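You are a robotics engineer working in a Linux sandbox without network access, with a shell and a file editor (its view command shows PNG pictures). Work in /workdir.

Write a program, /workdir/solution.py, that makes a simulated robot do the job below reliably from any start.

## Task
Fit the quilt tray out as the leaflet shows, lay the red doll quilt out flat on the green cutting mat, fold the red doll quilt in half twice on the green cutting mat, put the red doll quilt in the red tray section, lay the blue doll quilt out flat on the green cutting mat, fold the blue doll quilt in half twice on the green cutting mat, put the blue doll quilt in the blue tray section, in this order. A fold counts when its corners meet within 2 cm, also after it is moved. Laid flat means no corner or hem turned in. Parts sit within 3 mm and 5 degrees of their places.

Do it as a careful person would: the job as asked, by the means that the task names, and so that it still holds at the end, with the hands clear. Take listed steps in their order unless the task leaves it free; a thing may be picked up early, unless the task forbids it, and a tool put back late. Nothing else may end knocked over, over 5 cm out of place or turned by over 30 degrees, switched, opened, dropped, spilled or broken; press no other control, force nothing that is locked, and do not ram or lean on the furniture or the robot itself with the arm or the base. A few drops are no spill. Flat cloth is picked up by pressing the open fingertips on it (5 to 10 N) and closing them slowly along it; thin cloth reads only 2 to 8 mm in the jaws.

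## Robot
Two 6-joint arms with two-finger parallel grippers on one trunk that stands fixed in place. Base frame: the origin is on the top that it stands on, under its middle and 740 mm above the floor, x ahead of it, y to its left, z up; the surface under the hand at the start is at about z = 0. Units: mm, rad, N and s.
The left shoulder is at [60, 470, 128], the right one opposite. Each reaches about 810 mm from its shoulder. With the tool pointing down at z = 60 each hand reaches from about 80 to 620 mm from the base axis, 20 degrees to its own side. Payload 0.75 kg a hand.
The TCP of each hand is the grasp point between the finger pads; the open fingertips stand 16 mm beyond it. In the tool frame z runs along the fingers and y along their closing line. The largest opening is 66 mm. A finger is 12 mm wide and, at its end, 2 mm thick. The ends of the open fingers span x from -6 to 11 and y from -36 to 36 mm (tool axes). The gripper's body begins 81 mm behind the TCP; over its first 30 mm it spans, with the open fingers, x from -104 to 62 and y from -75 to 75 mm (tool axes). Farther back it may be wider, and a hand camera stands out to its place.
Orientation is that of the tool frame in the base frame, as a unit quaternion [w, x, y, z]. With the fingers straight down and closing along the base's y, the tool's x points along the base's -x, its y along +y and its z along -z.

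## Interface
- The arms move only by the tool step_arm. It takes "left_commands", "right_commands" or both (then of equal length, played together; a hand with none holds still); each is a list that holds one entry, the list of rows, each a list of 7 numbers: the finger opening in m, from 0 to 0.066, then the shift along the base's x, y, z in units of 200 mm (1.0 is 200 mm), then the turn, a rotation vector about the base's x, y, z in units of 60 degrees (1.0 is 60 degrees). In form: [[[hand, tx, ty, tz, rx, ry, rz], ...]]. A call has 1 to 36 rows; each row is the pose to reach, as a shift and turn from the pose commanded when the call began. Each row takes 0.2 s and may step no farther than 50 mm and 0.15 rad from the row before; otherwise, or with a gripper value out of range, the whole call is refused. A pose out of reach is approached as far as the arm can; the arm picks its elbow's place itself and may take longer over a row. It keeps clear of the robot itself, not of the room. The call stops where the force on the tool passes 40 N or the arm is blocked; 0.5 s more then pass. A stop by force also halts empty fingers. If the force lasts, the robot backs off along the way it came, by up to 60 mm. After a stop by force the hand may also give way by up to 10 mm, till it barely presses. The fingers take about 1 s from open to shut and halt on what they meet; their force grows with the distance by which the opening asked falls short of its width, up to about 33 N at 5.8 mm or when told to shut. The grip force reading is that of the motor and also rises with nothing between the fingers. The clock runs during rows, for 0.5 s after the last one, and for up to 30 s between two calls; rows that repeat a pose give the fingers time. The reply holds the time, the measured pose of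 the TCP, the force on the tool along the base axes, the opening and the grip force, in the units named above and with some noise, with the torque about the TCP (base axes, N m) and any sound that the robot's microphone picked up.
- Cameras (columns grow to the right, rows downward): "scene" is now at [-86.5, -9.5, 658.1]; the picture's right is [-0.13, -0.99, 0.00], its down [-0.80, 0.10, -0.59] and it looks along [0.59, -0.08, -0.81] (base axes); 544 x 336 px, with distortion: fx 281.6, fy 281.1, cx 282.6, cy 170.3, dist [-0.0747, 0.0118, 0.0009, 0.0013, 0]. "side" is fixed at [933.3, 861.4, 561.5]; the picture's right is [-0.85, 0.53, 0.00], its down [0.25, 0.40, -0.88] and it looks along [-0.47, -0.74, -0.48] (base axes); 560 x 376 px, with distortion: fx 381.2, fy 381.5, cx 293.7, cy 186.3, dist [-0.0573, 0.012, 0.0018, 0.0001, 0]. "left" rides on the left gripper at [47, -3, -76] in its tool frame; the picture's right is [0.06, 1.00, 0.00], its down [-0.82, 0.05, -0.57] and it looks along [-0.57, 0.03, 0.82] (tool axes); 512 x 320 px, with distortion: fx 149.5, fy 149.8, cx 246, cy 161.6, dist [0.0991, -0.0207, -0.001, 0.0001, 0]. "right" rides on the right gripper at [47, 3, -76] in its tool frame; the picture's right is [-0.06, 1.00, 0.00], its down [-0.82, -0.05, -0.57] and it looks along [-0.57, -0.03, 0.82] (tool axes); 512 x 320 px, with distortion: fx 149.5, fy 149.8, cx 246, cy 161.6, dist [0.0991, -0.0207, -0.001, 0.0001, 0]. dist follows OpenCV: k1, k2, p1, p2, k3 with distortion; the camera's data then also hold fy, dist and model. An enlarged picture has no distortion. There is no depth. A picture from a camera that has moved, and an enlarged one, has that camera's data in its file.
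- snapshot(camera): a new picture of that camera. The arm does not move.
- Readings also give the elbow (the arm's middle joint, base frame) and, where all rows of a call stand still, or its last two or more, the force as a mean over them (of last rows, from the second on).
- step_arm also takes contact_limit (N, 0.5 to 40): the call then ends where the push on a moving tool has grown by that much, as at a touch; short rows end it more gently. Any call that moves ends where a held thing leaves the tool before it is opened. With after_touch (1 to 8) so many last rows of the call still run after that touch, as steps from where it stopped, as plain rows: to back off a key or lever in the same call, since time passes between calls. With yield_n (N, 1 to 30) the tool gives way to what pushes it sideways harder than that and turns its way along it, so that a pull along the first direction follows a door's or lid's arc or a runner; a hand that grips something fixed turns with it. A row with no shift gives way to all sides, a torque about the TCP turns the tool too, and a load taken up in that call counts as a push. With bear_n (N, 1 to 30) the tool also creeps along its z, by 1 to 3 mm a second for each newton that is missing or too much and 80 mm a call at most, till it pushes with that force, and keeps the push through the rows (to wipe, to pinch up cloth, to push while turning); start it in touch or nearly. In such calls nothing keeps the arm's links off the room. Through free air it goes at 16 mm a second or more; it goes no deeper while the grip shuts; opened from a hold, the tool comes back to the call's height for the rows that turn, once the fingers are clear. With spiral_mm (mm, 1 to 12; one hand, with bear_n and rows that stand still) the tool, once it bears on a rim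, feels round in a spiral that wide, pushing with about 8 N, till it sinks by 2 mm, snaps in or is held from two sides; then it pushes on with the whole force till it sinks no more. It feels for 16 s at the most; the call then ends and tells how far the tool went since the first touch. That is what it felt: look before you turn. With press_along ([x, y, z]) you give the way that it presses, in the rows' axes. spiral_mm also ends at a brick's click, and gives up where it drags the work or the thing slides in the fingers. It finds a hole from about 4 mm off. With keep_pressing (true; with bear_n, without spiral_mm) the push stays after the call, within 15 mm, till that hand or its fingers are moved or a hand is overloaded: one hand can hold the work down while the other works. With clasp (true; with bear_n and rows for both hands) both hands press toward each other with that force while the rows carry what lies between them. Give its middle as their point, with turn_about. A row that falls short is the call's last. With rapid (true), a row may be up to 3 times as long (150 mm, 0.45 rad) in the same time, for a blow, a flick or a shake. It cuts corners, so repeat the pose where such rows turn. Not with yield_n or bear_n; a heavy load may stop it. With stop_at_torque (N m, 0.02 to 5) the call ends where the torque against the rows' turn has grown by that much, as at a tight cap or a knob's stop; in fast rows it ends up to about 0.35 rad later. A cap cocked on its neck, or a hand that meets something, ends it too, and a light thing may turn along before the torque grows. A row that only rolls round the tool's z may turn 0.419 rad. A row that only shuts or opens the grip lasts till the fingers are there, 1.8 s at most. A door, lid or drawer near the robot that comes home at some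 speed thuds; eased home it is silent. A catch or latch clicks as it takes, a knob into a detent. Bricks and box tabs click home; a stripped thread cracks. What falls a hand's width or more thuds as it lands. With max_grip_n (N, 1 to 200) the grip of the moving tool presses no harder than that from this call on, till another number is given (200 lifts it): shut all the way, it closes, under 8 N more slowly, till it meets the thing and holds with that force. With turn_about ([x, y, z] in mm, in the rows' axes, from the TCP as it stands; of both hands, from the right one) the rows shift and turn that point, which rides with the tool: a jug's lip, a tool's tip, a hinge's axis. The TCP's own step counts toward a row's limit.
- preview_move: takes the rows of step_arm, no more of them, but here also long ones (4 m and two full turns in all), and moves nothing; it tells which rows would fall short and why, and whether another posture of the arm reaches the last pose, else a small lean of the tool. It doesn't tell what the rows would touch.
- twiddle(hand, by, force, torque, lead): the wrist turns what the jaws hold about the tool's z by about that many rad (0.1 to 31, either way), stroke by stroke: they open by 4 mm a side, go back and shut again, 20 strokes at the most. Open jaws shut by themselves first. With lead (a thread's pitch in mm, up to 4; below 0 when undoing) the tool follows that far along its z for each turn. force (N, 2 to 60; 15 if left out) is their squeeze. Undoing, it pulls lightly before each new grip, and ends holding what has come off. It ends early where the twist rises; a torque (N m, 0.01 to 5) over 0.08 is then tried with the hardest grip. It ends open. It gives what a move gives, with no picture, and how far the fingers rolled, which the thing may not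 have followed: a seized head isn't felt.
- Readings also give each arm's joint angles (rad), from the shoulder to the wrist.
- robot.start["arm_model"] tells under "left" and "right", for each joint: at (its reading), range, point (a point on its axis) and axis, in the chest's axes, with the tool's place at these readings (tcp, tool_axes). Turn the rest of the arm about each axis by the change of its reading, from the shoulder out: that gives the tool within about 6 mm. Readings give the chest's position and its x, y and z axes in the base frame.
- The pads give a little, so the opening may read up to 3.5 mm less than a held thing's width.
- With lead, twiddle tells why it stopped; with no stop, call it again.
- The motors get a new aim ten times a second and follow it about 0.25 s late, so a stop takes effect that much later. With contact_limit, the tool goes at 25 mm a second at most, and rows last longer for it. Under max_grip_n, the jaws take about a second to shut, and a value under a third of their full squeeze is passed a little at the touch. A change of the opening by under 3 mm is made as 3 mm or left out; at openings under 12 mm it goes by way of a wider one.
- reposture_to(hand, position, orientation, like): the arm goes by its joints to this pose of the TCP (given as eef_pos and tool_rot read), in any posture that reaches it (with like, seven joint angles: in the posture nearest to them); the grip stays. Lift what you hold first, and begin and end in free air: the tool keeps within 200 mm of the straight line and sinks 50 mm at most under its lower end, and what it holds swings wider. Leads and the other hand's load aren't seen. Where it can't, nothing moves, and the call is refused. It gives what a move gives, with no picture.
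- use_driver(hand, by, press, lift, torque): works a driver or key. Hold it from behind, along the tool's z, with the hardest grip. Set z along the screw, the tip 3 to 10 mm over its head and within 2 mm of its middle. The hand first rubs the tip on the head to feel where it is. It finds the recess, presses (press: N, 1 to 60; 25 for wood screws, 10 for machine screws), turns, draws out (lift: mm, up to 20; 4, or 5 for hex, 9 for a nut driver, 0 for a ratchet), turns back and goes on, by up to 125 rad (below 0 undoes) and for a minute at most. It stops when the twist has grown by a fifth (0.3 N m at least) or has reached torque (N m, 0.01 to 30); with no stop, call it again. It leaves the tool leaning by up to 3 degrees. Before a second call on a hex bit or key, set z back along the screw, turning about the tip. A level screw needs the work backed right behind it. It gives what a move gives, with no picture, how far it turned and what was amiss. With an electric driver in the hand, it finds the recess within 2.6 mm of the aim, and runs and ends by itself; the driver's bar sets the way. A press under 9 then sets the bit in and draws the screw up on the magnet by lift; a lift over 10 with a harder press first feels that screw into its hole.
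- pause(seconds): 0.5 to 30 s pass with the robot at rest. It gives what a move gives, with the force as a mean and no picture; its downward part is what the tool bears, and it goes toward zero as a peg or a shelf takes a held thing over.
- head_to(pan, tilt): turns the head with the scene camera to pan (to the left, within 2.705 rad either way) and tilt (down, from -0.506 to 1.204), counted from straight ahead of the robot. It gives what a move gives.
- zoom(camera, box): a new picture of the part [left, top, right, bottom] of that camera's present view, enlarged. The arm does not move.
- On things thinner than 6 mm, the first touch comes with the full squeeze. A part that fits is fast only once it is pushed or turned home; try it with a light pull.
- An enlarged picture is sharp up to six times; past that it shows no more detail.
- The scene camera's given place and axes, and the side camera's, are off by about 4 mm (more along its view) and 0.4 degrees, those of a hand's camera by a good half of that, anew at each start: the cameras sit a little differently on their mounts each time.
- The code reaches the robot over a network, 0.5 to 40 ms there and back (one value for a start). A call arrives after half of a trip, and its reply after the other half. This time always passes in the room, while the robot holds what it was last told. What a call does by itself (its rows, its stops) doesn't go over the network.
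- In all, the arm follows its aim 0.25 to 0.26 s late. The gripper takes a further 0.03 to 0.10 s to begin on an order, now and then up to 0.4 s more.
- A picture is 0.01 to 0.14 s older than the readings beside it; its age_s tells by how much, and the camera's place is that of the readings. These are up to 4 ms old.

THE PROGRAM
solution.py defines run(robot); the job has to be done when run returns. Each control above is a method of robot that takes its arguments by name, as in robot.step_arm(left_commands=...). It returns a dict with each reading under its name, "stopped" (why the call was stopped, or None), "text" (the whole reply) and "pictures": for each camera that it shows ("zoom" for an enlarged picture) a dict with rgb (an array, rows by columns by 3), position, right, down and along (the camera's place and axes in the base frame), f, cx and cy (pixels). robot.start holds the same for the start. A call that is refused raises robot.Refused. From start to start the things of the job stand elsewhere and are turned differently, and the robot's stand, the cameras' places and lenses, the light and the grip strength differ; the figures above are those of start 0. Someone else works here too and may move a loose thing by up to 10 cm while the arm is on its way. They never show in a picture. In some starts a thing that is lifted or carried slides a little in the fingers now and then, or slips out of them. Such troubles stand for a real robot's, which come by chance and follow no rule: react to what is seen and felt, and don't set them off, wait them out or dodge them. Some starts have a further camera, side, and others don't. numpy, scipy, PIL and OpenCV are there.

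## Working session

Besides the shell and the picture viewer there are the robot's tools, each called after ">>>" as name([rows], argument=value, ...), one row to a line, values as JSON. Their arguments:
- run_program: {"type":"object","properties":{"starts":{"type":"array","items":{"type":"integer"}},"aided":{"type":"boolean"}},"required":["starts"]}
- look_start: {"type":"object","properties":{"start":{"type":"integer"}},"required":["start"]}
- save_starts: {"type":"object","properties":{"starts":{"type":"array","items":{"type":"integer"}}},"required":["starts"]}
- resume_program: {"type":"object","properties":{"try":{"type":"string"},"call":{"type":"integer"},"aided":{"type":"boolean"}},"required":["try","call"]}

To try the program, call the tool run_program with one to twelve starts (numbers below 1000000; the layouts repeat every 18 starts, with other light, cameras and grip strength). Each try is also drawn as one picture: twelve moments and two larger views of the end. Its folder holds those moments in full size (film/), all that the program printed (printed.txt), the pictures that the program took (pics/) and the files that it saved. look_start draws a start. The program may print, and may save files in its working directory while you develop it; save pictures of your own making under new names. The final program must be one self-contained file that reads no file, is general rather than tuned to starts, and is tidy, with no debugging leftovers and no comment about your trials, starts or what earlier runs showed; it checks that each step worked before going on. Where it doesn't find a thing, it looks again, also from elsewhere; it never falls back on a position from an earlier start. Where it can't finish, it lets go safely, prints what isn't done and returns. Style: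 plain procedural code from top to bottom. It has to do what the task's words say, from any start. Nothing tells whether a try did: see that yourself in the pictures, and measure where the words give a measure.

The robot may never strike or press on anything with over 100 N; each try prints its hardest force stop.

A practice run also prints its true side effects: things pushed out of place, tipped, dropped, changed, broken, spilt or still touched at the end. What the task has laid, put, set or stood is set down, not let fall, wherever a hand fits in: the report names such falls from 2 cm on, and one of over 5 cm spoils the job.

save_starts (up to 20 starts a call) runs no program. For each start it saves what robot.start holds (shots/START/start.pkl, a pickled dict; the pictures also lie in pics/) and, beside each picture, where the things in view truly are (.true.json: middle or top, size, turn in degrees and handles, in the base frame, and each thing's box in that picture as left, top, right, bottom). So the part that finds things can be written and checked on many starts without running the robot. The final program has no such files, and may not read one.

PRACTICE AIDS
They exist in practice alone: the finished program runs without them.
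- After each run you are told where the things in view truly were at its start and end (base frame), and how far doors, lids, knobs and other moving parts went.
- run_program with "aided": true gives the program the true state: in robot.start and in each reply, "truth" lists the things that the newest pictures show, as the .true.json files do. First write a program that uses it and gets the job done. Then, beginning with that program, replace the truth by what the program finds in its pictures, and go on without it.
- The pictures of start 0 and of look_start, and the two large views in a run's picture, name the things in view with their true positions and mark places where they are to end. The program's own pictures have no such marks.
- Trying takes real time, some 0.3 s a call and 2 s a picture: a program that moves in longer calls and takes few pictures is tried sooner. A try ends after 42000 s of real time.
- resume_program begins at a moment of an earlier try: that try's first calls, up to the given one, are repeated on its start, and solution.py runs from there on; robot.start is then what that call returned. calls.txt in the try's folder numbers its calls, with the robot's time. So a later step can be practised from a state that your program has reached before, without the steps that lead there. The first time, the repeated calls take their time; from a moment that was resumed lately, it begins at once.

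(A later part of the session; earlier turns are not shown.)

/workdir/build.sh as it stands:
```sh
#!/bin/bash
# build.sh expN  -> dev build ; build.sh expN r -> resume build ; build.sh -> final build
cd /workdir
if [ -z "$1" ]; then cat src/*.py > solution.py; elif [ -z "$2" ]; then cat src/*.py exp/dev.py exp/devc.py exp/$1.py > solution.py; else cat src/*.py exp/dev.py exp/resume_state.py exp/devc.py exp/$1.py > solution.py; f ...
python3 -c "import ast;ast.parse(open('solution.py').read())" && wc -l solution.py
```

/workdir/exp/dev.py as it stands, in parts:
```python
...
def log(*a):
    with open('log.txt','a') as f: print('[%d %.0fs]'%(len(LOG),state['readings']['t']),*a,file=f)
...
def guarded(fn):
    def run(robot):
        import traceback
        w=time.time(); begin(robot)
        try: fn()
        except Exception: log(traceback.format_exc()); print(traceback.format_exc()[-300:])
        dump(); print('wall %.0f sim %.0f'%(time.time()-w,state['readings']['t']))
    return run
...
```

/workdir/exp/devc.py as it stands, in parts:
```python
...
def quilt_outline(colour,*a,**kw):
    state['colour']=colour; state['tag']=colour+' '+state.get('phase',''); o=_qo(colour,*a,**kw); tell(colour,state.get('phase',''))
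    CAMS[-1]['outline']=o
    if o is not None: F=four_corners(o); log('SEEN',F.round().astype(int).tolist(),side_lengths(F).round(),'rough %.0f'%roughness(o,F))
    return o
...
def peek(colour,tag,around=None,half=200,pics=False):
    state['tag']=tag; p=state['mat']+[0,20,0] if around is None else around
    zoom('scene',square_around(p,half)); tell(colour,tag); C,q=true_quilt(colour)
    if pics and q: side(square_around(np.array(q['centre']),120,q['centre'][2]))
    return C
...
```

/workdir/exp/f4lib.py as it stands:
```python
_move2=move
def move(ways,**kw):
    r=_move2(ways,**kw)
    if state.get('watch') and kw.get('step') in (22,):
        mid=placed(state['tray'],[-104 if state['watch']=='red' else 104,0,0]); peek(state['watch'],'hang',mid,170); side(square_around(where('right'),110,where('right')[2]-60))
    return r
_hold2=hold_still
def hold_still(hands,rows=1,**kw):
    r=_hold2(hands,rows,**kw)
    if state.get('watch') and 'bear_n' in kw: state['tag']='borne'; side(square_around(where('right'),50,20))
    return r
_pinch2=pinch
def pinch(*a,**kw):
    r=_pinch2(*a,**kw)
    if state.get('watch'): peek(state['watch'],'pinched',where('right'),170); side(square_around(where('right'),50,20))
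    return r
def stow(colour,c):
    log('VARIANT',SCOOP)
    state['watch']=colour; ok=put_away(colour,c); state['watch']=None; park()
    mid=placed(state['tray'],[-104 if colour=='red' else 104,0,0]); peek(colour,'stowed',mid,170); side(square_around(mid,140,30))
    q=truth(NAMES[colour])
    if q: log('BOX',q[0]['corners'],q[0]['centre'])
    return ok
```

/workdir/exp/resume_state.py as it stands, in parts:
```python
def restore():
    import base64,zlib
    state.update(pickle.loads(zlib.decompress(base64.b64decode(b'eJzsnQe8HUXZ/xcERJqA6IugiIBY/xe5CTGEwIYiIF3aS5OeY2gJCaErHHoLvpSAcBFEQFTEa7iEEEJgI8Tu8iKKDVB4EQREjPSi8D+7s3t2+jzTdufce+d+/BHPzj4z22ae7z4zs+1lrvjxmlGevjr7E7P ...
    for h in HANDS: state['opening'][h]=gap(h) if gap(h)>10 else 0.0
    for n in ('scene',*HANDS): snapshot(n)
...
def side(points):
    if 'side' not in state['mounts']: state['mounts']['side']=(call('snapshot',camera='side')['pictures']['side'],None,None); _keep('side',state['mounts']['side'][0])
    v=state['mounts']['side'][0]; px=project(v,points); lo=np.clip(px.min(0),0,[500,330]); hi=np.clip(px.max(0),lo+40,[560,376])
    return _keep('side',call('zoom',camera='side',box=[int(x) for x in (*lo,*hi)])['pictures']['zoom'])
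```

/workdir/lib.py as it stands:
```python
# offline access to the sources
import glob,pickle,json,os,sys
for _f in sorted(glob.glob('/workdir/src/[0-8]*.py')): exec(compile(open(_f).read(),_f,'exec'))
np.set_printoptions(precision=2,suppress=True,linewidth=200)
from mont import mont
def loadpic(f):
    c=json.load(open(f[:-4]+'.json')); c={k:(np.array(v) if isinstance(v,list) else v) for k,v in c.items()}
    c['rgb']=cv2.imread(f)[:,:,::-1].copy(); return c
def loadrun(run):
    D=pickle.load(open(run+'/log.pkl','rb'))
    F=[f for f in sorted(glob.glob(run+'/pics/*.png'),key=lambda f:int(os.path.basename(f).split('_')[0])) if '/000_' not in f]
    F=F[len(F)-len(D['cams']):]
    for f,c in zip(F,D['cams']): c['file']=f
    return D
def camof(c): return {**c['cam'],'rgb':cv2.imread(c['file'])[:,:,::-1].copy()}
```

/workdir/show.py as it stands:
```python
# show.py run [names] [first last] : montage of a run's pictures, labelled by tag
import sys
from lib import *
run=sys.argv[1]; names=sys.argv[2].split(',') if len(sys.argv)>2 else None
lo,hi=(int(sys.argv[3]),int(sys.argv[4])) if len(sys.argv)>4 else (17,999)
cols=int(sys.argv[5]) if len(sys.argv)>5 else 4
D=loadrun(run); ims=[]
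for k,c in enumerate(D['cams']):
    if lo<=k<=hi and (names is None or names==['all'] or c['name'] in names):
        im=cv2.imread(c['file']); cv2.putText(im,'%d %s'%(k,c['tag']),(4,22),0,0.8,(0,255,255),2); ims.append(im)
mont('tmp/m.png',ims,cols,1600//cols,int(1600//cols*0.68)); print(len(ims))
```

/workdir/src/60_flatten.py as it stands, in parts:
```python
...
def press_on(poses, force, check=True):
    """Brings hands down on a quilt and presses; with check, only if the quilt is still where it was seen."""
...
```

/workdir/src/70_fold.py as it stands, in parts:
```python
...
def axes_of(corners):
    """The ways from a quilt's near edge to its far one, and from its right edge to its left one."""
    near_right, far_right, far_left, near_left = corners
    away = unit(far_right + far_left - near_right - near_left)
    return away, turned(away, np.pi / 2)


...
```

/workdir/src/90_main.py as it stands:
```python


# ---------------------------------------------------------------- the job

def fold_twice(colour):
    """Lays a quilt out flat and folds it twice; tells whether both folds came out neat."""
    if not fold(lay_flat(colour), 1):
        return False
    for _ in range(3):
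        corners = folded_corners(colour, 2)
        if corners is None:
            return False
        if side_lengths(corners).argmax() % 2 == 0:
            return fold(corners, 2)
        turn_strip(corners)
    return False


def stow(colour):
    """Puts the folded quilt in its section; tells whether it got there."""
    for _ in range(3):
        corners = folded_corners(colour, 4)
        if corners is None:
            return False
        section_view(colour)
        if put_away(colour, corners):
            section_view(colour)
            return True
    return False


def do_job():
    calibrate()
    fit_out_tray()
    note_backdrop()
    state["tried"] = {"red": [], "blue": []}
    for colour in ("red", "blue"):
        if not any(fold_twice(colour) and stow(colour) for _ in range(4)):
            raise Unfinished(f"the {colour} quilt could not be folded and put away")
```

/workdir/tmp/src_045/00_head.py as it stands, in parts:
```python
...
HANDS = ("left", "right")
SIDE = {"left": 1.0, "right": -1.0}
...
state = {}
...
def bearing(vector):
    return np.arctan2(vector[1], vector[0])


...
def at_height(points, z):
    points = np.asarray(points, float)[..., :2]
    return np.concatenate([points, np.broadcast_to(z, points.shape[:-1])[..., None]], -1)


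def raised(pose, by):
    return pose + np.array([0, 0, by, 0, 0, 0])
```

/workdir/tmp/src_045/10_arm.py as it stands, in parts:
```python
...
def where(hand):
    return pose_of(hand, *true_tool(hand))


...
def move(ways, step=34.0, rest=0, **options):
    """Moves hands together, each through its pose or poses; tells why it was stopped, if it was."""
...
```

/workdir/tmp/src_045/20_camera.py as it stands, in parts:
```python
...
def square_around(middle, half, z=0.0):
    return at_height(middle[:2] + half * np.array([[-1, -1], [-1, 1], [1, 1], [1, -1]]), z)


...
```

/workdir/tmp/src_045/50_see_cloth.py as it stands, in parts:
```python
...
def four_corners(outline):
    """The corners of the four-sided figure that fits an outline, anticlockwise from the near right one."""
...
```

```bash
cd /workdir
cat > exp/i1.py <<'E'
def spade(hand,tip,inward,opening,lean,yaw):
    return np.r_[tip+opening/2*np.r_[inward*np.cos(lean),np.sin(lean)],yaw,inward*lean]
def main():
    restore(); state['colour']='red'
    c=four_corners(quilt_outline('red'))
    away,leftward=axes_of(c); yaw=bearing(away); W=50.
    for lean,ratio,z0 in ((0.72,1.3,0),(0.72,3.0,0),(0.5,3.0,0)):
        C=peek('red','before',None,220)
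        far={h:C[np.argmin(np.linalg.norm(C[:,:2]-c[k],axis=1))][:2] for h,k in (('left',2),('right',1))}
        inward={h:-SIDE[h]*leftward for h in HANDS}
        # way: (advance, back from the corner)
        way=[(-10,24+24*ratio+12),(14,24+12),(26,24)]
        P=lambda h,k,z: spade(h,at_height(far[h]+way[k][0]*inward[h]-way[k][1]*away,z),inward[h],W,lean,yaw)
        state['opening'].update({h:W for h in HANDS})
        press_on({h:P(h,0,0) for h in HANDS},1.0,check=False)
        dz={h:where(h)[2]-P(h,0,0)[2] for h in HANDS}; log('dz',dz,'landed',{h:(where(h)-P(h,0,0))[:2] for h in HANDS})
        for k in (1,2):
            move({h:P(h,k,dz[h]) for h in HANDS},step=5,rest=1)
            D=peek('red','lean %.2f ratio %.1f k%d'%(lean,ratio,k),np.r_[(far['left']+far['right'])/2,0],200)
            log('RESULT',lean,ratio,k,'moved',(D-C).round().astype(int).tolist(),{h:'lag %.0f %.0f %.1f'%tuple((where(h)-P(h,k,dz[h]))[:3]) for h in HANDS})
        side(square_around(np.r_[far['left'],0],70,10)); side(square_around(np.r_[far['right'],0],70,10))
        move({h:[raised(where(h),3)-np.r_[30*inward[h],0,0,0,0]*0.5,raised(where(h),40)-np.r_[40*inward[h],0,0,0,0]] for h in HANDS},step=10)
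    peek('red','after',None,220)
run=guarded(main)
E
./build.sh i1 r
```

```text
1860 solution.py
```

>>> resume_program(try="031_start2", call=82, aided=true)

```text
start 2: the program ran to its end; ended at 184 s after 39 calls; force stops 0; side effects: none; picture: runs/047_start2/film.png
truly, at the start (base frame, mm): oak quilt tray middle [382.0, -418.0, 25.0], turned -91.0 degrees; tray divider middle [291.0, -233.0, 36.0], turned 0.0 degrees; cedar block middle [421.0, -234.0, 24.0], turned 0.0 degrees; lavender block middle [481.0, -234.0, 24.0], turned 0.0 degrees; cedar block middle [541.0, -234.0, 24.0], turned 0.0 degrees; red doll quilt middle [298.0, 218.0, 20.0], its own corners [[296.0, 214.0, 3.0], [377.0, 276.0, 10.0], [418.0, 149.0, 22.0], [221.0, 128.0, 3.0]], 35% lying open; green cutting mat top [380.0, -50.0, 0.0], turned -90.0 degrees; red tray section top [278.0, -416.0, 6.0], turned -91.0 degrees; blue doll quilt middle [548.0, 211.0, 22.0], its own corners [[460.0, 215.0, 3.0], [576.0, 277.0, 3.0], [668.0, 195.0, 9.0], [546.0, 214.0, 74.0]], 28% lying open; blue tray section top [486.0, -420.0, 6.0], turned -91.0 degrees; fittings holder middle [376.0, -233.0, 10.0], turned -90.0 degrees
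truly, at the end (base frame, mm): oak quilt tray middle [382.0, -418.0, 25.0], turned -91.0 degrees; tray divider middle [291.0, -240.0, 36.0], turned 0.0 degrees; cedar block middle [425.0, -234.0, 24.0], turned -2.0 degrees; lavender block middle [480.0, -235.0, 24.0], turned 0.0 degrees; cedar block middle [540.0, -235.0, 24.0], turned 0.0 degrees; red doll quilt middle [380.0, -33.0, 3.0], its own corners [[317.0, 152.0, 3.0], [197.0, -121.0, 7.0], [461.0, -204.0, 7.0], [565.0, 48.0, 11.0]], 99% lying open; green cutting mat top [380.0, -50.0, 0.0], turned -90.0 degrees; red tray section top [278.0, -416.0, 6.0], turned -91.0 degrees; blue doll quilt middle [548.0, 211.0, 22.0], its own corners [[460.0, 215.0, 3.0], [576.0, 277.0, 3.0], [668.0, 195.0, 9.0], [546.0, 213.0, 74.0]], 28% lying open; blue tray section top [486.0, -420.0, 6.0], turned -91.0 degrees; fittings holder middle [375.0, -235.0, 10.0], turned -90.0 degrees; quilt tray leaflet middle [690.0, -100.0, 133.0], turned -90.0 degrees
wall 202 sim 184
```

```bash
cd /workdir; R=$(ls -d runs/047*); grep "RESULT\|dz\|TRUE red before\|TRUE red after\|Trace\|Error" $R/log.txt | cut -c1-220; python3 show.py $R side 0 99 3
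```

```text
[5 148s] TRUE red before [[170, 112, 3], [189, -181, 7], [467, -167, 6], [444, 128, 13]] open 1.0 top 13.0
[8 154s] dz {'left': np.float64(2.8239785285866184), 'right': np.float64(26.936297842928717)} landed {'left': array([1.9, 2.2]), 'right': array([-1.2,  4.3])}
[10 156s] RESULT 0.72 1.3 1 moved [[0, 0, 0], [0, 0, 0], [0, 0, 0], [2, -6, 7]] {'left': 'lag 1 -1 2.2', 'right': 'lag 2 -5 0.8'}
[12 158s] RESULT 0.72 1.3 2 moved [[0, 0, 0], [0, 0, 0], [0, 0, 0], [1, -12, 14]] {'left': 'lag 1 -0 -1.0', 'right': 'lag -1 0 -1.2'}
[17 160s] TRUE red before [[170, 112, 3], [189, -181, 7], [467, -167, 6], [445, 128, 12]] open 1.0 top 12.0
[20 165s] dz {'left': np.float64(4.490951044989746), 'right': np.float64(41.87534970731083)} landed {'left': array([ 0.9, -0.3]), 'right': array([ 2.4, -3.4])}
[22 169s] RESULT 0.72 3.0 1 moved [[23, 10, 1], [-1, 4, 0], [-2, -4, 0], [22, -18, -1]] {'left': 'lag 0 -2 0.7', 'right': 'lag -3 0 -1.5'}
[24 170s] RESULT 0.72 3.0 2 moved [[37, 14, 1], [-4, 9, 0], [-4, -11, 0], [35, -32, -1]] {'left': 'lag 0 -0 -0.3', 'right': 'lag 0 1 -0.3'}
[28 172s] TRUE red before [[206, 126, 3], [185, -172, 7], [463, -178, 6], [480, 98, 11]] open 0.97 top 16.0
[31 177s] dz {'left': np.float64(5.42915896159413), 'right': np.float64(17.656977570020757)} landed {'left': array([-0.7,  2.3]), 'right': array([0.4, 0.1])}
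[33 181s] RESULT 0.5 3.0 1 moved [[86, 21, 1], [-3, 41, 0], [-14, -30, 0], [62, -47, -1]] {'left': 'lag 0 -2 -0.4', 'right': 'lag -1 1 -0.4'}
[35 182s] RESULT 0.5 3.0 2 moved [[104, 22, 1], [-1, 49, 0], [-14, -30, 1], [74, -60, -1]] {'left': 'lag 1 0 -0.5', 'right': 'lag 1 -1 -0.4'}
[39 184s] TRUE red after [[308, 149, 3], [185, -123, 7], [449, -208, 7], [555, 43, 11]] open 0.99 top 11.0
7
```

View /workdir/tmp/m.png

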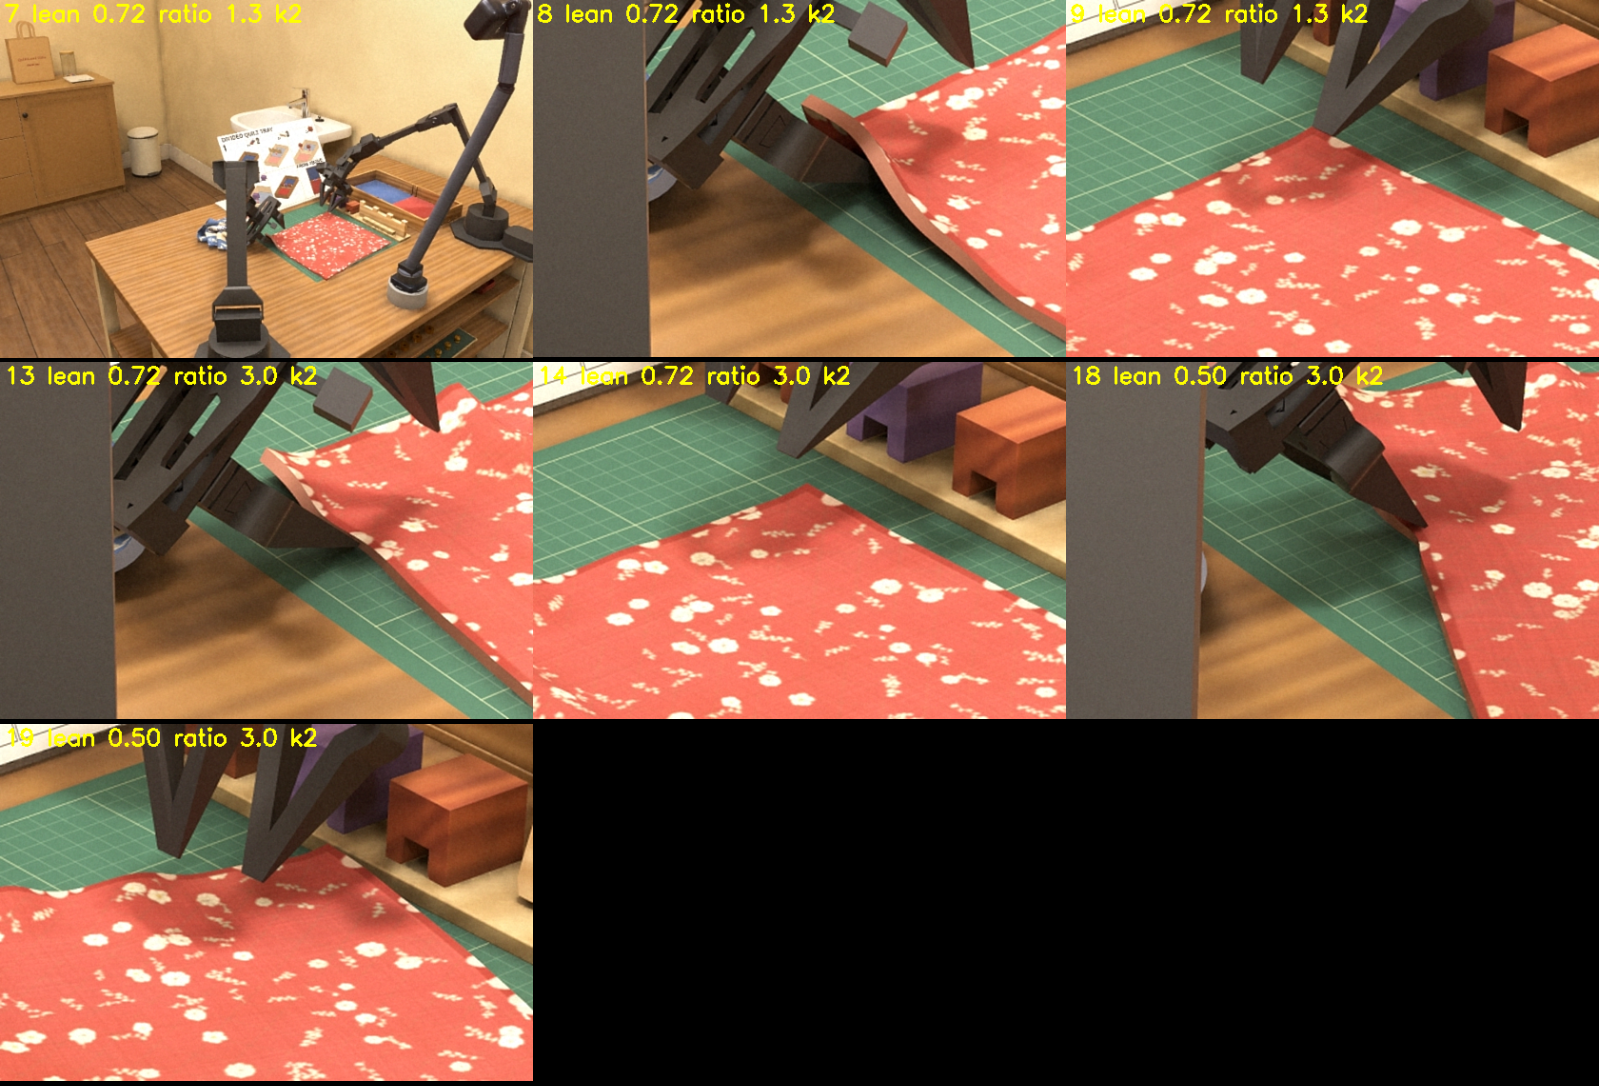

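```bash
cd /workdir; sed -n 1,200p tmp/src_038/70_fold.py; grep -n "def shove" -A14 exp/f4lib.py exp/gfold.py | head -40
```

```text
# ---------------------------------------------------------------- folding

ARC = ((0.03, 0.09), (0.12, 0.22), (0.3, 0.35), (0.5, 0.39), (0.7, 0.33), (0.88, 0.19), (0.97, 0.08), (1, 0))
SKEW = 9.0


def fold_toward_robot(corners):
    """Lays the far hem on the near one with both hands; tells whether they kept hold of it."""
    near_right, far_right, far_left, near_left = corners
    inward, along = unit(near_right + near_left - far_right - far_left), unit(near_left - near_right)
    grasps = hem_grasps(far_left, far_right, inward)
    if len(pinch(grasps, BITE + 12)) == 2:
        starts = np.array([grasps[hand][0][:2] for hand in HANDS])
        ends = np.array([near_left - INSET * along, near_right + INSET * along]) - SKEW * along - (BITE + 3) * inward
        length = np.linalg.norm(ends - starts, axis=1).mean()
        carry([facing(*(starts + share * (ends - starts)), 18 * share + height * length, 0.45 * share)
               for share, height in ARC], step=20, rest=1)
    kept = len(holding(HANDS)) == 2
    let_go(HANDS)
    return kept


def fold_to_the_right(corners):
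    """Lays the left end of the once folded quilt on its right end; tells whether the hand kept hold of it."""
    near_right, far_right, far_left, near_left = corners
    inward = unit(near_right - near_left)
    start = near_left + 62 * unit(far_left - near_left) + 25 * inward
    end = near_right + 62 * unit(far_right - near_right) - 29 * inward
    yaw = bearing(inward) + np.pi / 2
    if pinch({"left": (np.r_[start, 0, yaw, 0, 0], inward)}, 40.0, rise=11.0, press=4.0):
        length, way = np.linalg.norm(end - start), []
        for angle in np.linspace(0.25, np.pi, 12):
            share = (1 - np.cos(angle)) / 2
            point = at_height(start + share * (end - start), 16 + 14 * share + 0.42 * length * np.sin(angle))
            way.append(np.r_[point, yaw, inward * 0.45 * max(0, 1 - share / 0.3)])
        move({"left": way}, step=20, rest=1)
    kept = bool(holding(["left"]))
    grip(["left"], 34.0)
    move({"left": [where("left") + np.r_[15 * inward, z, 0, 0, 0] for z in (20, 70)]}, step=12)
    return kept


def folded_corners(colour, layers):
    """The corners of a neatly folded quilt's outline, or None."""
    outline = quilt_outline(colour, 8 + 4 * layers)
    if outline is None:
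        return None
    corners = four_corners(outline)
    sides = side_lengths(corners)
    least, most = (SHORT_SIDE - 12, LONG_SIDE + 24) if layers == 2 else (125, 175)
    neat = 118 < min(sides[::2]) <= max(sides[::2]) < 165 and least < min(sides[1::2]) <= max(sides[1::2]) < most
    return corners if neat and roughness(outline, corners) < 16 else None


# ---------------------------------------------------------------- putting a quilt away

SECTION = {"red": -102.0, "blue": 102.0}
SCOOP = {"share": 0.5, "bite": 24.0, "opening": 48.0, "rise": 28.0, "press": 5.0}
# The way in over the tray's left wall: distance from the tray's middle line, height and lean.
WAY_IN = ((125, 240, 0.5), (112, 178, 0.5), (80, 150, 0.55), (46, 118, 0.6), (15, 82, 0.6), (-12, 50, 0.55),
          (-36, 30, 0.45), (-50, 22, 0.4))


def section_view(colour):
    park()
    return zoom("scene", square_around(placed(state["tray"], [SECTION[colour], 0, 0]), 150, 25.0))


def put_away(colour, corners):
    """Takes a folded quilt by its first crease, where the layers hang together, and draws it into its section."""
    near_right, far_right, far_left, near_left = corners
    inward = unit(near_right + near_left - far_right - far_left)
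    tip = far_right + SCOOP["share"] * (far_left - far_right) + SCOOP["bite"] * inward
    grasp = np.r_[tip, 0, bearing(-inward) + np.pi / 2, 0, 0]
    if pinch({FITTER: (grasp, inward)}, SCOOP["opening"], SCOOP["rise"], SCOOP["press"]):
        move({FITTER: [grasp + np.r_[ahead * inward, z, 0, lean * inward]
                       for ahead, z, lean in ((0, 40, 0.55), (15, 100, 0.45), (40, 160, 0.45), (40, 240, 0.45))]}, step=20)
    middle = SECTION[colour] + (corners.mean(0) - tip) @ turned(inward, np.pi / 2)
    for _ in range(4):
        if not holding([FITTER]):
            let_go([FITTER], WIDE_OPEN)
            return False
        find_tray()
        tray = state["tray"]
        way = [np.r_[placed(tray, [middle, across, z]), yaw_of(tray), lean * tray[:2, 1]] for across, z, lean in WAY_IN]
        if miss(FITTER, way[0]) < 12:
            break
        move({FITTER: way[0]}, step=22, rest=3)
    move({FITTER: way[1:]}, step=14, rest=1)
    let_go([FITTER], 30.0)
    return True
```

```bash
cd /workdir; cat ik.py tmp/t.py; grep -n "TRUE\|move\|hold\|PINCH\|dz" runs/039_start2/log.txt | cut -c1-200 | head -60
```

```text
from lib import *
from kin import fk
I=[0,1,3,4,5,6]
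def ik(h,pose,q):
    A=tool_axes(pose); tcp=pose[:3]-16*A[:,2]; q=np.array(q,float)
    for _ in range(60):
        p,R,pts,axs=fk(h,q); e=np.r_[tcp-p,200*spin_between(R,A)]
        if np.linalg.norm(e)<0.2: break
        J=np.vstack([np.cross(axs,p-pts).T,200*axs.T]); d=np.linalg.solve(J.T@J+4*np.eye(6),J.T@e); q[I]+=d*min(1,0.3/abs(d).max())
    return q,np.linalg.norm(e)
def trace(h,way,n=3):
    q=[0,-0.066,0,1.73,0,1.49,0]; way=np.array(way)
    for p in np.linspace(PARK[h],way[0],8): q,_=ik(h,p,q)
    for a,b in zip([way[0],*way[:-1]],way):
        for p in np.linspace(a,b,n+1)[1:]: q,e=ik(h,p,q)
        low=(GRIPPER_BODY@tool_axes(b).T)[:,2].min()+b[2]
        print(h[0],b[:3].round(),np.degrees(b[3:]).round(),'q',q[I].round(2),'err %.0f body %.0f wrist %.0f'%(e,low,wrist_distance(h,b)))
from ik import *
import ik as K
def scan(h,way,n=8):
    q=[0,-0.066,0,1.73,0,1.49,0]; way=np.array(way); out=[]
    for p in np.linspace(PARK[h],raised(way[0],100),12): q,_=K.ik(h,p,q); out.append(q[I].copy())
    for a,b in zip([raised(way[0],100),*way[:-1]],way):
        for p in np.linspace(a,b,n+1)[1:]: q,e=K.ik(h,p,q); out.append(q[I].copy())
    o=np.array(out); print(h,'min j5 %.2f'%o[:,4].min(),'j4',o[:,3].min().round(2),o[:,3].max().round(2),'j6',o[:,5].min().round(2),o[:,5].max().round(2),'low %.0f'%min((GRIPPER_BODY@tool_axes(b).T)[:,2].min()+b[2] for b in way),'wrist %.0f'%max(wrist_distance(h,b) for b in way))
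def page(h,a,b,least,first):
    a,b=np.array(a,float),np.array(b,float)
    return [np.r_[a,0,0,-SIDE[h]*first]]+[np.r_[a+s*(b-a)+z*np.linalg.norm(b-a)*UP,-SIDE[h]*t,0,-SIDE[h]*max(l,least)] for s,z,t,l in PAGE]
for my in (0,-50):
    print(my)
    scan('right',page('right',(478,my+20,12),(228,my+20,24),0.84,0.85)); scan('left',page('left',(478,my+106,5),(228,my+114,24),0.6,0.3))
    scan('right',page('right',(470,my-95,4),(240,my-102,14),0.42,0)); scan('left',page('left',(470,my+150,4),(240,my+157,14),0.3,0))
    scan('right',[shovelling(np.r_[238,my-24,0],np.array([0,1.]),66,1.0)]);scan('right',[shovelling(np.r_[478,my-24,0],np.array([0,1.]),66,1.0)])
print('---')
for my in (0,-50):
  for x in (225,240):
    for l in (0.5,0.6,0.7): print(my,x,l,end=' '); scan('right',page('right',(478,my+20,12),(x,my+20,24),l,0.85))
print('flip')
for my in (0,-50):
    w=page('right',(478,my+20,12),(228,my+20,24),0.84,0.85); w=[shovelling(np.r_[478,my-24,0],np.array([0,1.]),66,1.0)]+w
    w=[p-[0,0,0,np.pi,0,0] for p in w]; scan('right',w)
5:[4 191s] TRUE red  pack at [ 205. -184.] order [1 2 3 0] d [[-4, -4], [0, -12], [-4, 0]] z [ 3.  8. 14. 21.] top 31.0 SPREAD 13
8:[5 196s]   move left (262.1 -111.1 57.0 | -81.8 2.3 -15.9) err (4.0 4.9 -6.8 | 0.2 0.2 0.3) F [1.0, -0.9, 2.8] gap 65.7 
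9:[6 197s]   move left (262.1 -111.1 37.0 | -81.8 2.3 -15.9) err (-3.0 1.1 -5.1 | -0.3 -0.3 0.7) F [1.8, -3.0, 2.6] gap 65.7 
10:[7 199s]   hold left {'bear_n': 5.0, 'press_along': [0, 0, -1]} (259.1 -111.0 15.8 | -81.8 2.2 -15.5) F [0.9, -3.2, 6.0] gap 65.7 0.1 
11:[8 203s]   move left (309.0 51.7 15.8 | -90.0 0.0 -0.0) err (-5.2 -9.7 -3.2 | -1.2 -0.1 -1.7) F [2.3, -11.1, 8.4] gap 65.7 
12:[9 205s]   move left (303.9 42.0 62.7 | -91.2 -0.1 -1.7) err (4.2 8.6 -14.8 | 0.9 -0.7 1.7) F [0.3, -1.6, -4.3] gap 65.7 
13:[10 208s]   move left (250.0 490.0 200.0 | 0.0 0.0 0.0) err (0.9 -0.7 13.0 | 0.2 0.9 1.1) F [0.1, -0.2, -3.8] gap 65.7 
15:[11 208s] TRUE red  pack at [240. -15.] order [1 2 3 0] d [[-5, -4], [-1, -12], [-4, 2]] z [ 3.  8. 14. 21.] top 31.0 SPREAD 14
18:[12 213s]   move left (308.2 49.7 57.0 | -92.8 -1.0 -20.0) err (-1.0 1.5 -7.4 | -0.1 -1.0 0.7) F [1.2, -0.4, 3.4] gap 39.5 
19:[13 214s]   move left (308.2 49.7 37.0 | -92.8 -1.0 -20.0) err (-1.1 0.7 -2.0 | 0.2 -0.2 0.1) F [0.4, -0.7, 4.2] gap 39.5 
20:[14 216s]   hold left {'bear_n': 4.0, 'press_along': [0, 0, -1]} (307.6 49.9 18.0 | -92.6 -1.1 -20.0) F [0.1, 0.0, 6.1] gap 39.5 0.0 
21:[15 220s]   move right (304.5 -27.2 53.3 | -2.8 2.8 58.9) err (0.9 -2.8 -1.0 | -0.7 0.5 -0.7) F [1.7, 1.1, 2.5] gap 66.1 
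22:[16 221s]   move right (304.5 -27.2 33.3 | -2.8 2.8 58.9) err (-0.9 0.1 -0.7 | -0.2 -0.3 -0.1) F [-2.5, -4.2, 5.1] gap 65.7 
23:[17 223s]   hold right {'bear_n': 2.0, 'press_along': [0, 0, -1]} (303.8 -26.8 32.6 | -3.0 2.6 59.0) F [-2.7, -4.9, 5.3] gap 65.7 0.1 
25:[18 223s] TRUE red borne pack at [240. -15.] order [1 2 3 0] d [[-4, -4], [-1, -12], [-4, 3]] z [ 3.  8. 14. 21.] top 33.0 SPREAD 15
28:[20 223s] dz 4.281640035811417
29:[21 225s]   move right (305.6 -5.2 32.6 | -2.8 2.8 58.9) err (6.8 -3.8 0.1 | -1.3 1.0 0.1) F [-3.1, -10.1, 7.6] gap 65.7 
31:[22 225s] TRUE red in 8 pack at [240. -15.] order [1 2 3 0] d [[-4, -4], [-1, -12], [-4, 3]] z [ 3.  8. 14. 21.] top 33.0 SPREAD 15
33:[24 226s]   move right (306.3 8.8 32.6 | -2.8 2.8 58.9) err (5.5 -1.9 -0.1 | -0.3 0.6 -0.2) F [-2.3, -10.1, 7.9] gap 65.7 
35:[25 226s] TRUE red in 22 pack at [241. -15.] order [1 2 3 0] d [[-5, -4], [-2, -12], [-5, 3]] z [ 3.  8. 14. 20.] top 32.0 SPREAD 15
37:[27 228s]   move right (306.9 22.8 32.6 | -2.8 2.8 58.9) err (1.0 -0.4 0.1 | 0.2 0.2 -0.2) F [-1.9, -10.9, 7.3] gap 65.7 
39:[28 228s] TRUE red in 36 pack at [246. -16.] order [1 2 3 0] d [[-7, -3], [-5, -11], [-9, 4]] z [ 3.  7. 14. 21.] top 41.0 SPREAD 16
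41:[30 231s] PINCH 10.3 (292.3 17.5 14.1 | -1.2 0.8 49.6)
43:[31 231s] TRUE red shut pack at [244. -16.] order [1 2 0 3] d [[-8, -4], [-10, 5], [-7, -9]] z [ 3. 18. 29. 30.] top 43.0 SPREAD 14
45:[33 233s]   move left (305.6 48.2 76.8 | -92.7 -1.1 -20.2) err (2.9 -1.3 -3.0 | -0.4 -0.1 0.4) F [1.0, -1.5, -4.6] gap 39.5 
46:[34 237s]   move left (250.0 490.0 200.0 | 0.0 0.0 0.0) err (0.2 -1.6 9.9 | -0.1 0.6 1.1) F [-2.6, -1.1, -5.8] gap 39.5 
47:[35 241s]   move right (295.6 77.4 240.0 | -2.8 1.1 22.9) err (2.8 -2.9 -12.5 | -0.6 1.8 2.7) F [-8.5, -14.7, -7.8] gap 9.5 
49:[36 241s] TRUE red hang pack at [256.  36.] order [1 2 0 3] d [[-14, 7], [-17, 26], [-14, 12]] z [227. 244. 254. 261.] top 270.0 SPREAD 31
52:[38 241s]     fit r229 1 q 0.89 [368.4 -420.7 -0.4 | yaw -1.7 tilt 0.0 0.0] moved (0.0 -0.0 -0.1 | 0.0 0.0 0.0)
53:[39 245s]   move right (270.3 -284.9 239.6 | -1.7 0.8 28.6) err (-2.6 -3.8 8.4 | -0.2 -0.8 0.7) F [5.7, 3.6, 2.2] gap 9.5 
54:[40 250s]   move right (265.2 -459.7 21.6 | -1.7 0.7 22.9) err (-1.8 6.3 4.0 | 0.5 0.0 1.7) F [2.2, 1.3, 7.2] gap 9.9 
56:[41 250s] TRUE red down pack at [ 218. -491.] order [1 2 0 3] d [[-9, 1], [-12, 18], [-9, 6]] z [19. 40. 51. 58.] top 67.0 SPREAD 22
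57:[42 251s]   hold right {} (263.6 -456.2 24.1 | -1.1 0.9 23.9) F [1.8, -1.1, 2.4] gap 30.0 0.0 
58:[43 253s]   move right (262.7 -480.5 78.9 | -1.1 0.9 23.9) err (1.4 -1.6 1.7 | 0.1 0.2 -0.2) F [0.6, 0.6, -4.3] gap 30.0 
59:[44 255s]   move right (250.0 -490.0 200.0 | 0.0 0.0 0.0) err (1.2 0.7 -1.2 | 0.4 -0.0 0.2) F [-3.3, 0.1, -3.4] gap 30.0 
61:[45 255s] TRUE red stowed pack at [ 204. -491.] order [1 2 3 0] d [[-3, -4], [2, -9], [-4, 8]] z [ 9. 14. 21. 27.] top 40.0 SPREAD 18
```

```bash
cd /workdir; grep -n "def slide" -A24 tmp/src_045/70_fold.py; grep -n "slide" tmp/src_045/90_main.py; grep -n "move\|hold\|TRUE\|SEEN" runs/043_start2/log.txt | sed -n 22,40p | cut -c1-190; grep -n "shove" -A12 exp/g1.py | head -30
```

```text
45:def slide(points, yaw, height, middle, goal, turn=0.0):
46-    """Presses hands on a quilt at points and slides it over the mat: its middle to a goal, turning on the way."""
47-    def poses(share, heights):
48-        return {hand: reaching(hand, at_height(middle + share * (goal - middle) + turned(point - middle, share * turn),
49-                                               heights[hand]), yaw + share * turn, reach=578)
50-                for hand, point in points.items()}
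51-
52-    state["opening"].update({hand: 40.0 for hand in points})
53-    if press_on(poses(0, {hand: height for hand in points}), 4.0):
54-        stations = [poses(share, {hand: where(hand)[2] for hand in points}) for share in np.linspace(0, 1, 9)[1:]]
55-        move({hand: [poses[hand] for poses in stations] for hand in points}, step=12, rest=1, bear_n=4.0, press_along=DOWN)
56-        move({hand: raised(where(hand), 50) for hand in points}, step=15)
57-
58-
59-def turn_strip(corners, goal=None, direction=0.0):
60-    """Turns the once folded quilt so that its left end comes to lie straight ahead."""
61-    away, leftward = axes_of(corners)
62-    points = {"left": corners[3] - 55 * leftward + 42 * away, "right": corners[0] + 55 * leftward + 65 * away}
63-    if goal is None:
64-        goal = np.array([state["mat"][0] - MAT_HALF + 14 + side_lengths(corners).max() / 2, 0.0])
65-    slide(points, bearing(leftward), 8.0, corners.mean(0), goal, direction - bearing(leftward))
66-
67-
68-def folded_corners(colour, layers):
69-    """The corners of a neatly folded quilt's outline, or None."""
27:            slide({"left": corners.mean(0)}, bearing(away), 22.0, mouth, MOUTH_AT + [8, 0], -bearing(away))
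38:[22 179s] SEEN [[186, -192], [321, -180], [309, 118], [184, 118]] [136. 299. 125. 310.] rough 10
41:[23 183s]   move left (228.1 65.1 43.0 | 92.5 0.0 0.0) err (-1.8 1.8 -4.6 | 0.1 -0.5 2.4) F [-0.5, -1.7, 3.4] gap 40.3 
42:[23 183s]   move right (248.6 -134.1 43.0 | 92.5 0.0 0.0) err (-0.6 -5.1 -3.2 | 0.2 -0.4 -0.4) F [-0.5, 1.5, 3.0] gap 40.3 
44:[25 185s]   move left (228.1 65.1 17.0 | 92.5 0.0 0.0) err (-0.0 1.8 -0.8 | 0.3 -0.3 -0.1) F [0.5, -1.0, 3.8] gap 40.3 
45:[25 185s]   move right (248.6 -134.1 17.0 | 92.5 0.0 0.0) err (0.4 -0.3 -1.0 | -0.2 -0.1 0.0) F [0.4, 1.4, 3.1] gap 40.3 
46:[26 186s]   hold left {'bear_n': 4.0, 'press_along': [0, 0, -1]} (228.3 66.1 7.1 | 92.7 -0.2 -0.5) F [-0.6, -0.4, 7.9] gap 39.9 0.1 
47:[26 186s]   hold right {'bear_n': 4.0, 'press_along': [0, 0, -1]} (249.4 -133.6 8.2 | 92.2 0.0 0.2) F [-0.9, -0.4, 7.7] gap 40.3 0.0 
48:[27 192s]   move left (448.0 17.5 7.1 | 0.0 4.5 -5.2) err (-1.4 -7.2 0.1 | -0.4 -1.5 -0.5) F [2.3, -4.6, 11.2] gap 40.3 
49:[27 192s]   move right (248.1 5.8 8.2 | 0.0 0.0 0.0) err (0.2 2.5 -0.9 | -0.1 0.4 -1.1) F [-4.8, -11.0, 6.4] gap 40.3 
50:[28 193s]   move left (446.6 10.4 57.2 | -0.4 3.0 -5.7) err (-1.2 3.5 -16.4 | 0.1 0.3 -0.4) F [1.3, -1.9, -3.9] gap 40.3 
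51:[28 193s]   move right (248.3 8.3 57.3 | -0.1 0.4 -1.1) err (-0.6 -2.0 -11.8 | 0.4 -0.5 -1.2) F [-0.2, 2.8, -4.8] gap 40.3 
52:[29 197s]   move left (250.0 490.0 200.0 | 0.0 0.0 0.0) err (1.6 0.8 17.3 | 0.0 1.3 -1.6) F [5.4, 0.6, 2.4] gap 40.3 
53:[29 197s]   move right (250.0 -490.0 200.0 | 0.0 0.0 0.0) err (2.0 1.7 14.0 | -0.3 0.7 1.4) F [-2.9, 0.2, -4.3] gap 40.3 
55:[30 197s] TRUE red turn_strip [[498, 62, 3], [203, 69, 7], [197, 64, 9], [486, 63, 10]] open 0.52 top 17.0
56:[30 197s] SEEN [[201, -67], [488, -77], [492, 61], [196, 73]] [287. 138. 296. 141.] rough 8
59:[31 201s]   move left (469.3 51.9 40.5 | -2.1 -0.5 -14.8) err (-1.2 0.9 -10.0 | 0.1 -0.7 1.1) F [0.7, -1.8, 2.9] gap 42.9 
60:[31 201s]   move right (466.1 -65.6 40.5 | -2.1 0.5 14.8) err (-5.4 0.9 -9.7 | 0.0 -1.0 -1.0) F [0.6, 2.4, 2.7] gap 43.3 
62:[33 202s]   move left (469.3 51.9 14.5 | -2.1 -0.5 -14.8) err (-0.5 1.2 -2.5 | -0.0 -0.3 0.2) F [3.2, -2.0, 3.4] gap 42.9 
63:[33 202s]   move right (466.1 -65.6 14.5 | -2.1 0.5 14.8) err (1.6 -1.5 -2.1 | -0.1 0.1 -0.1) F [0.2, -0.1, 3.0] gap 43.3 
```

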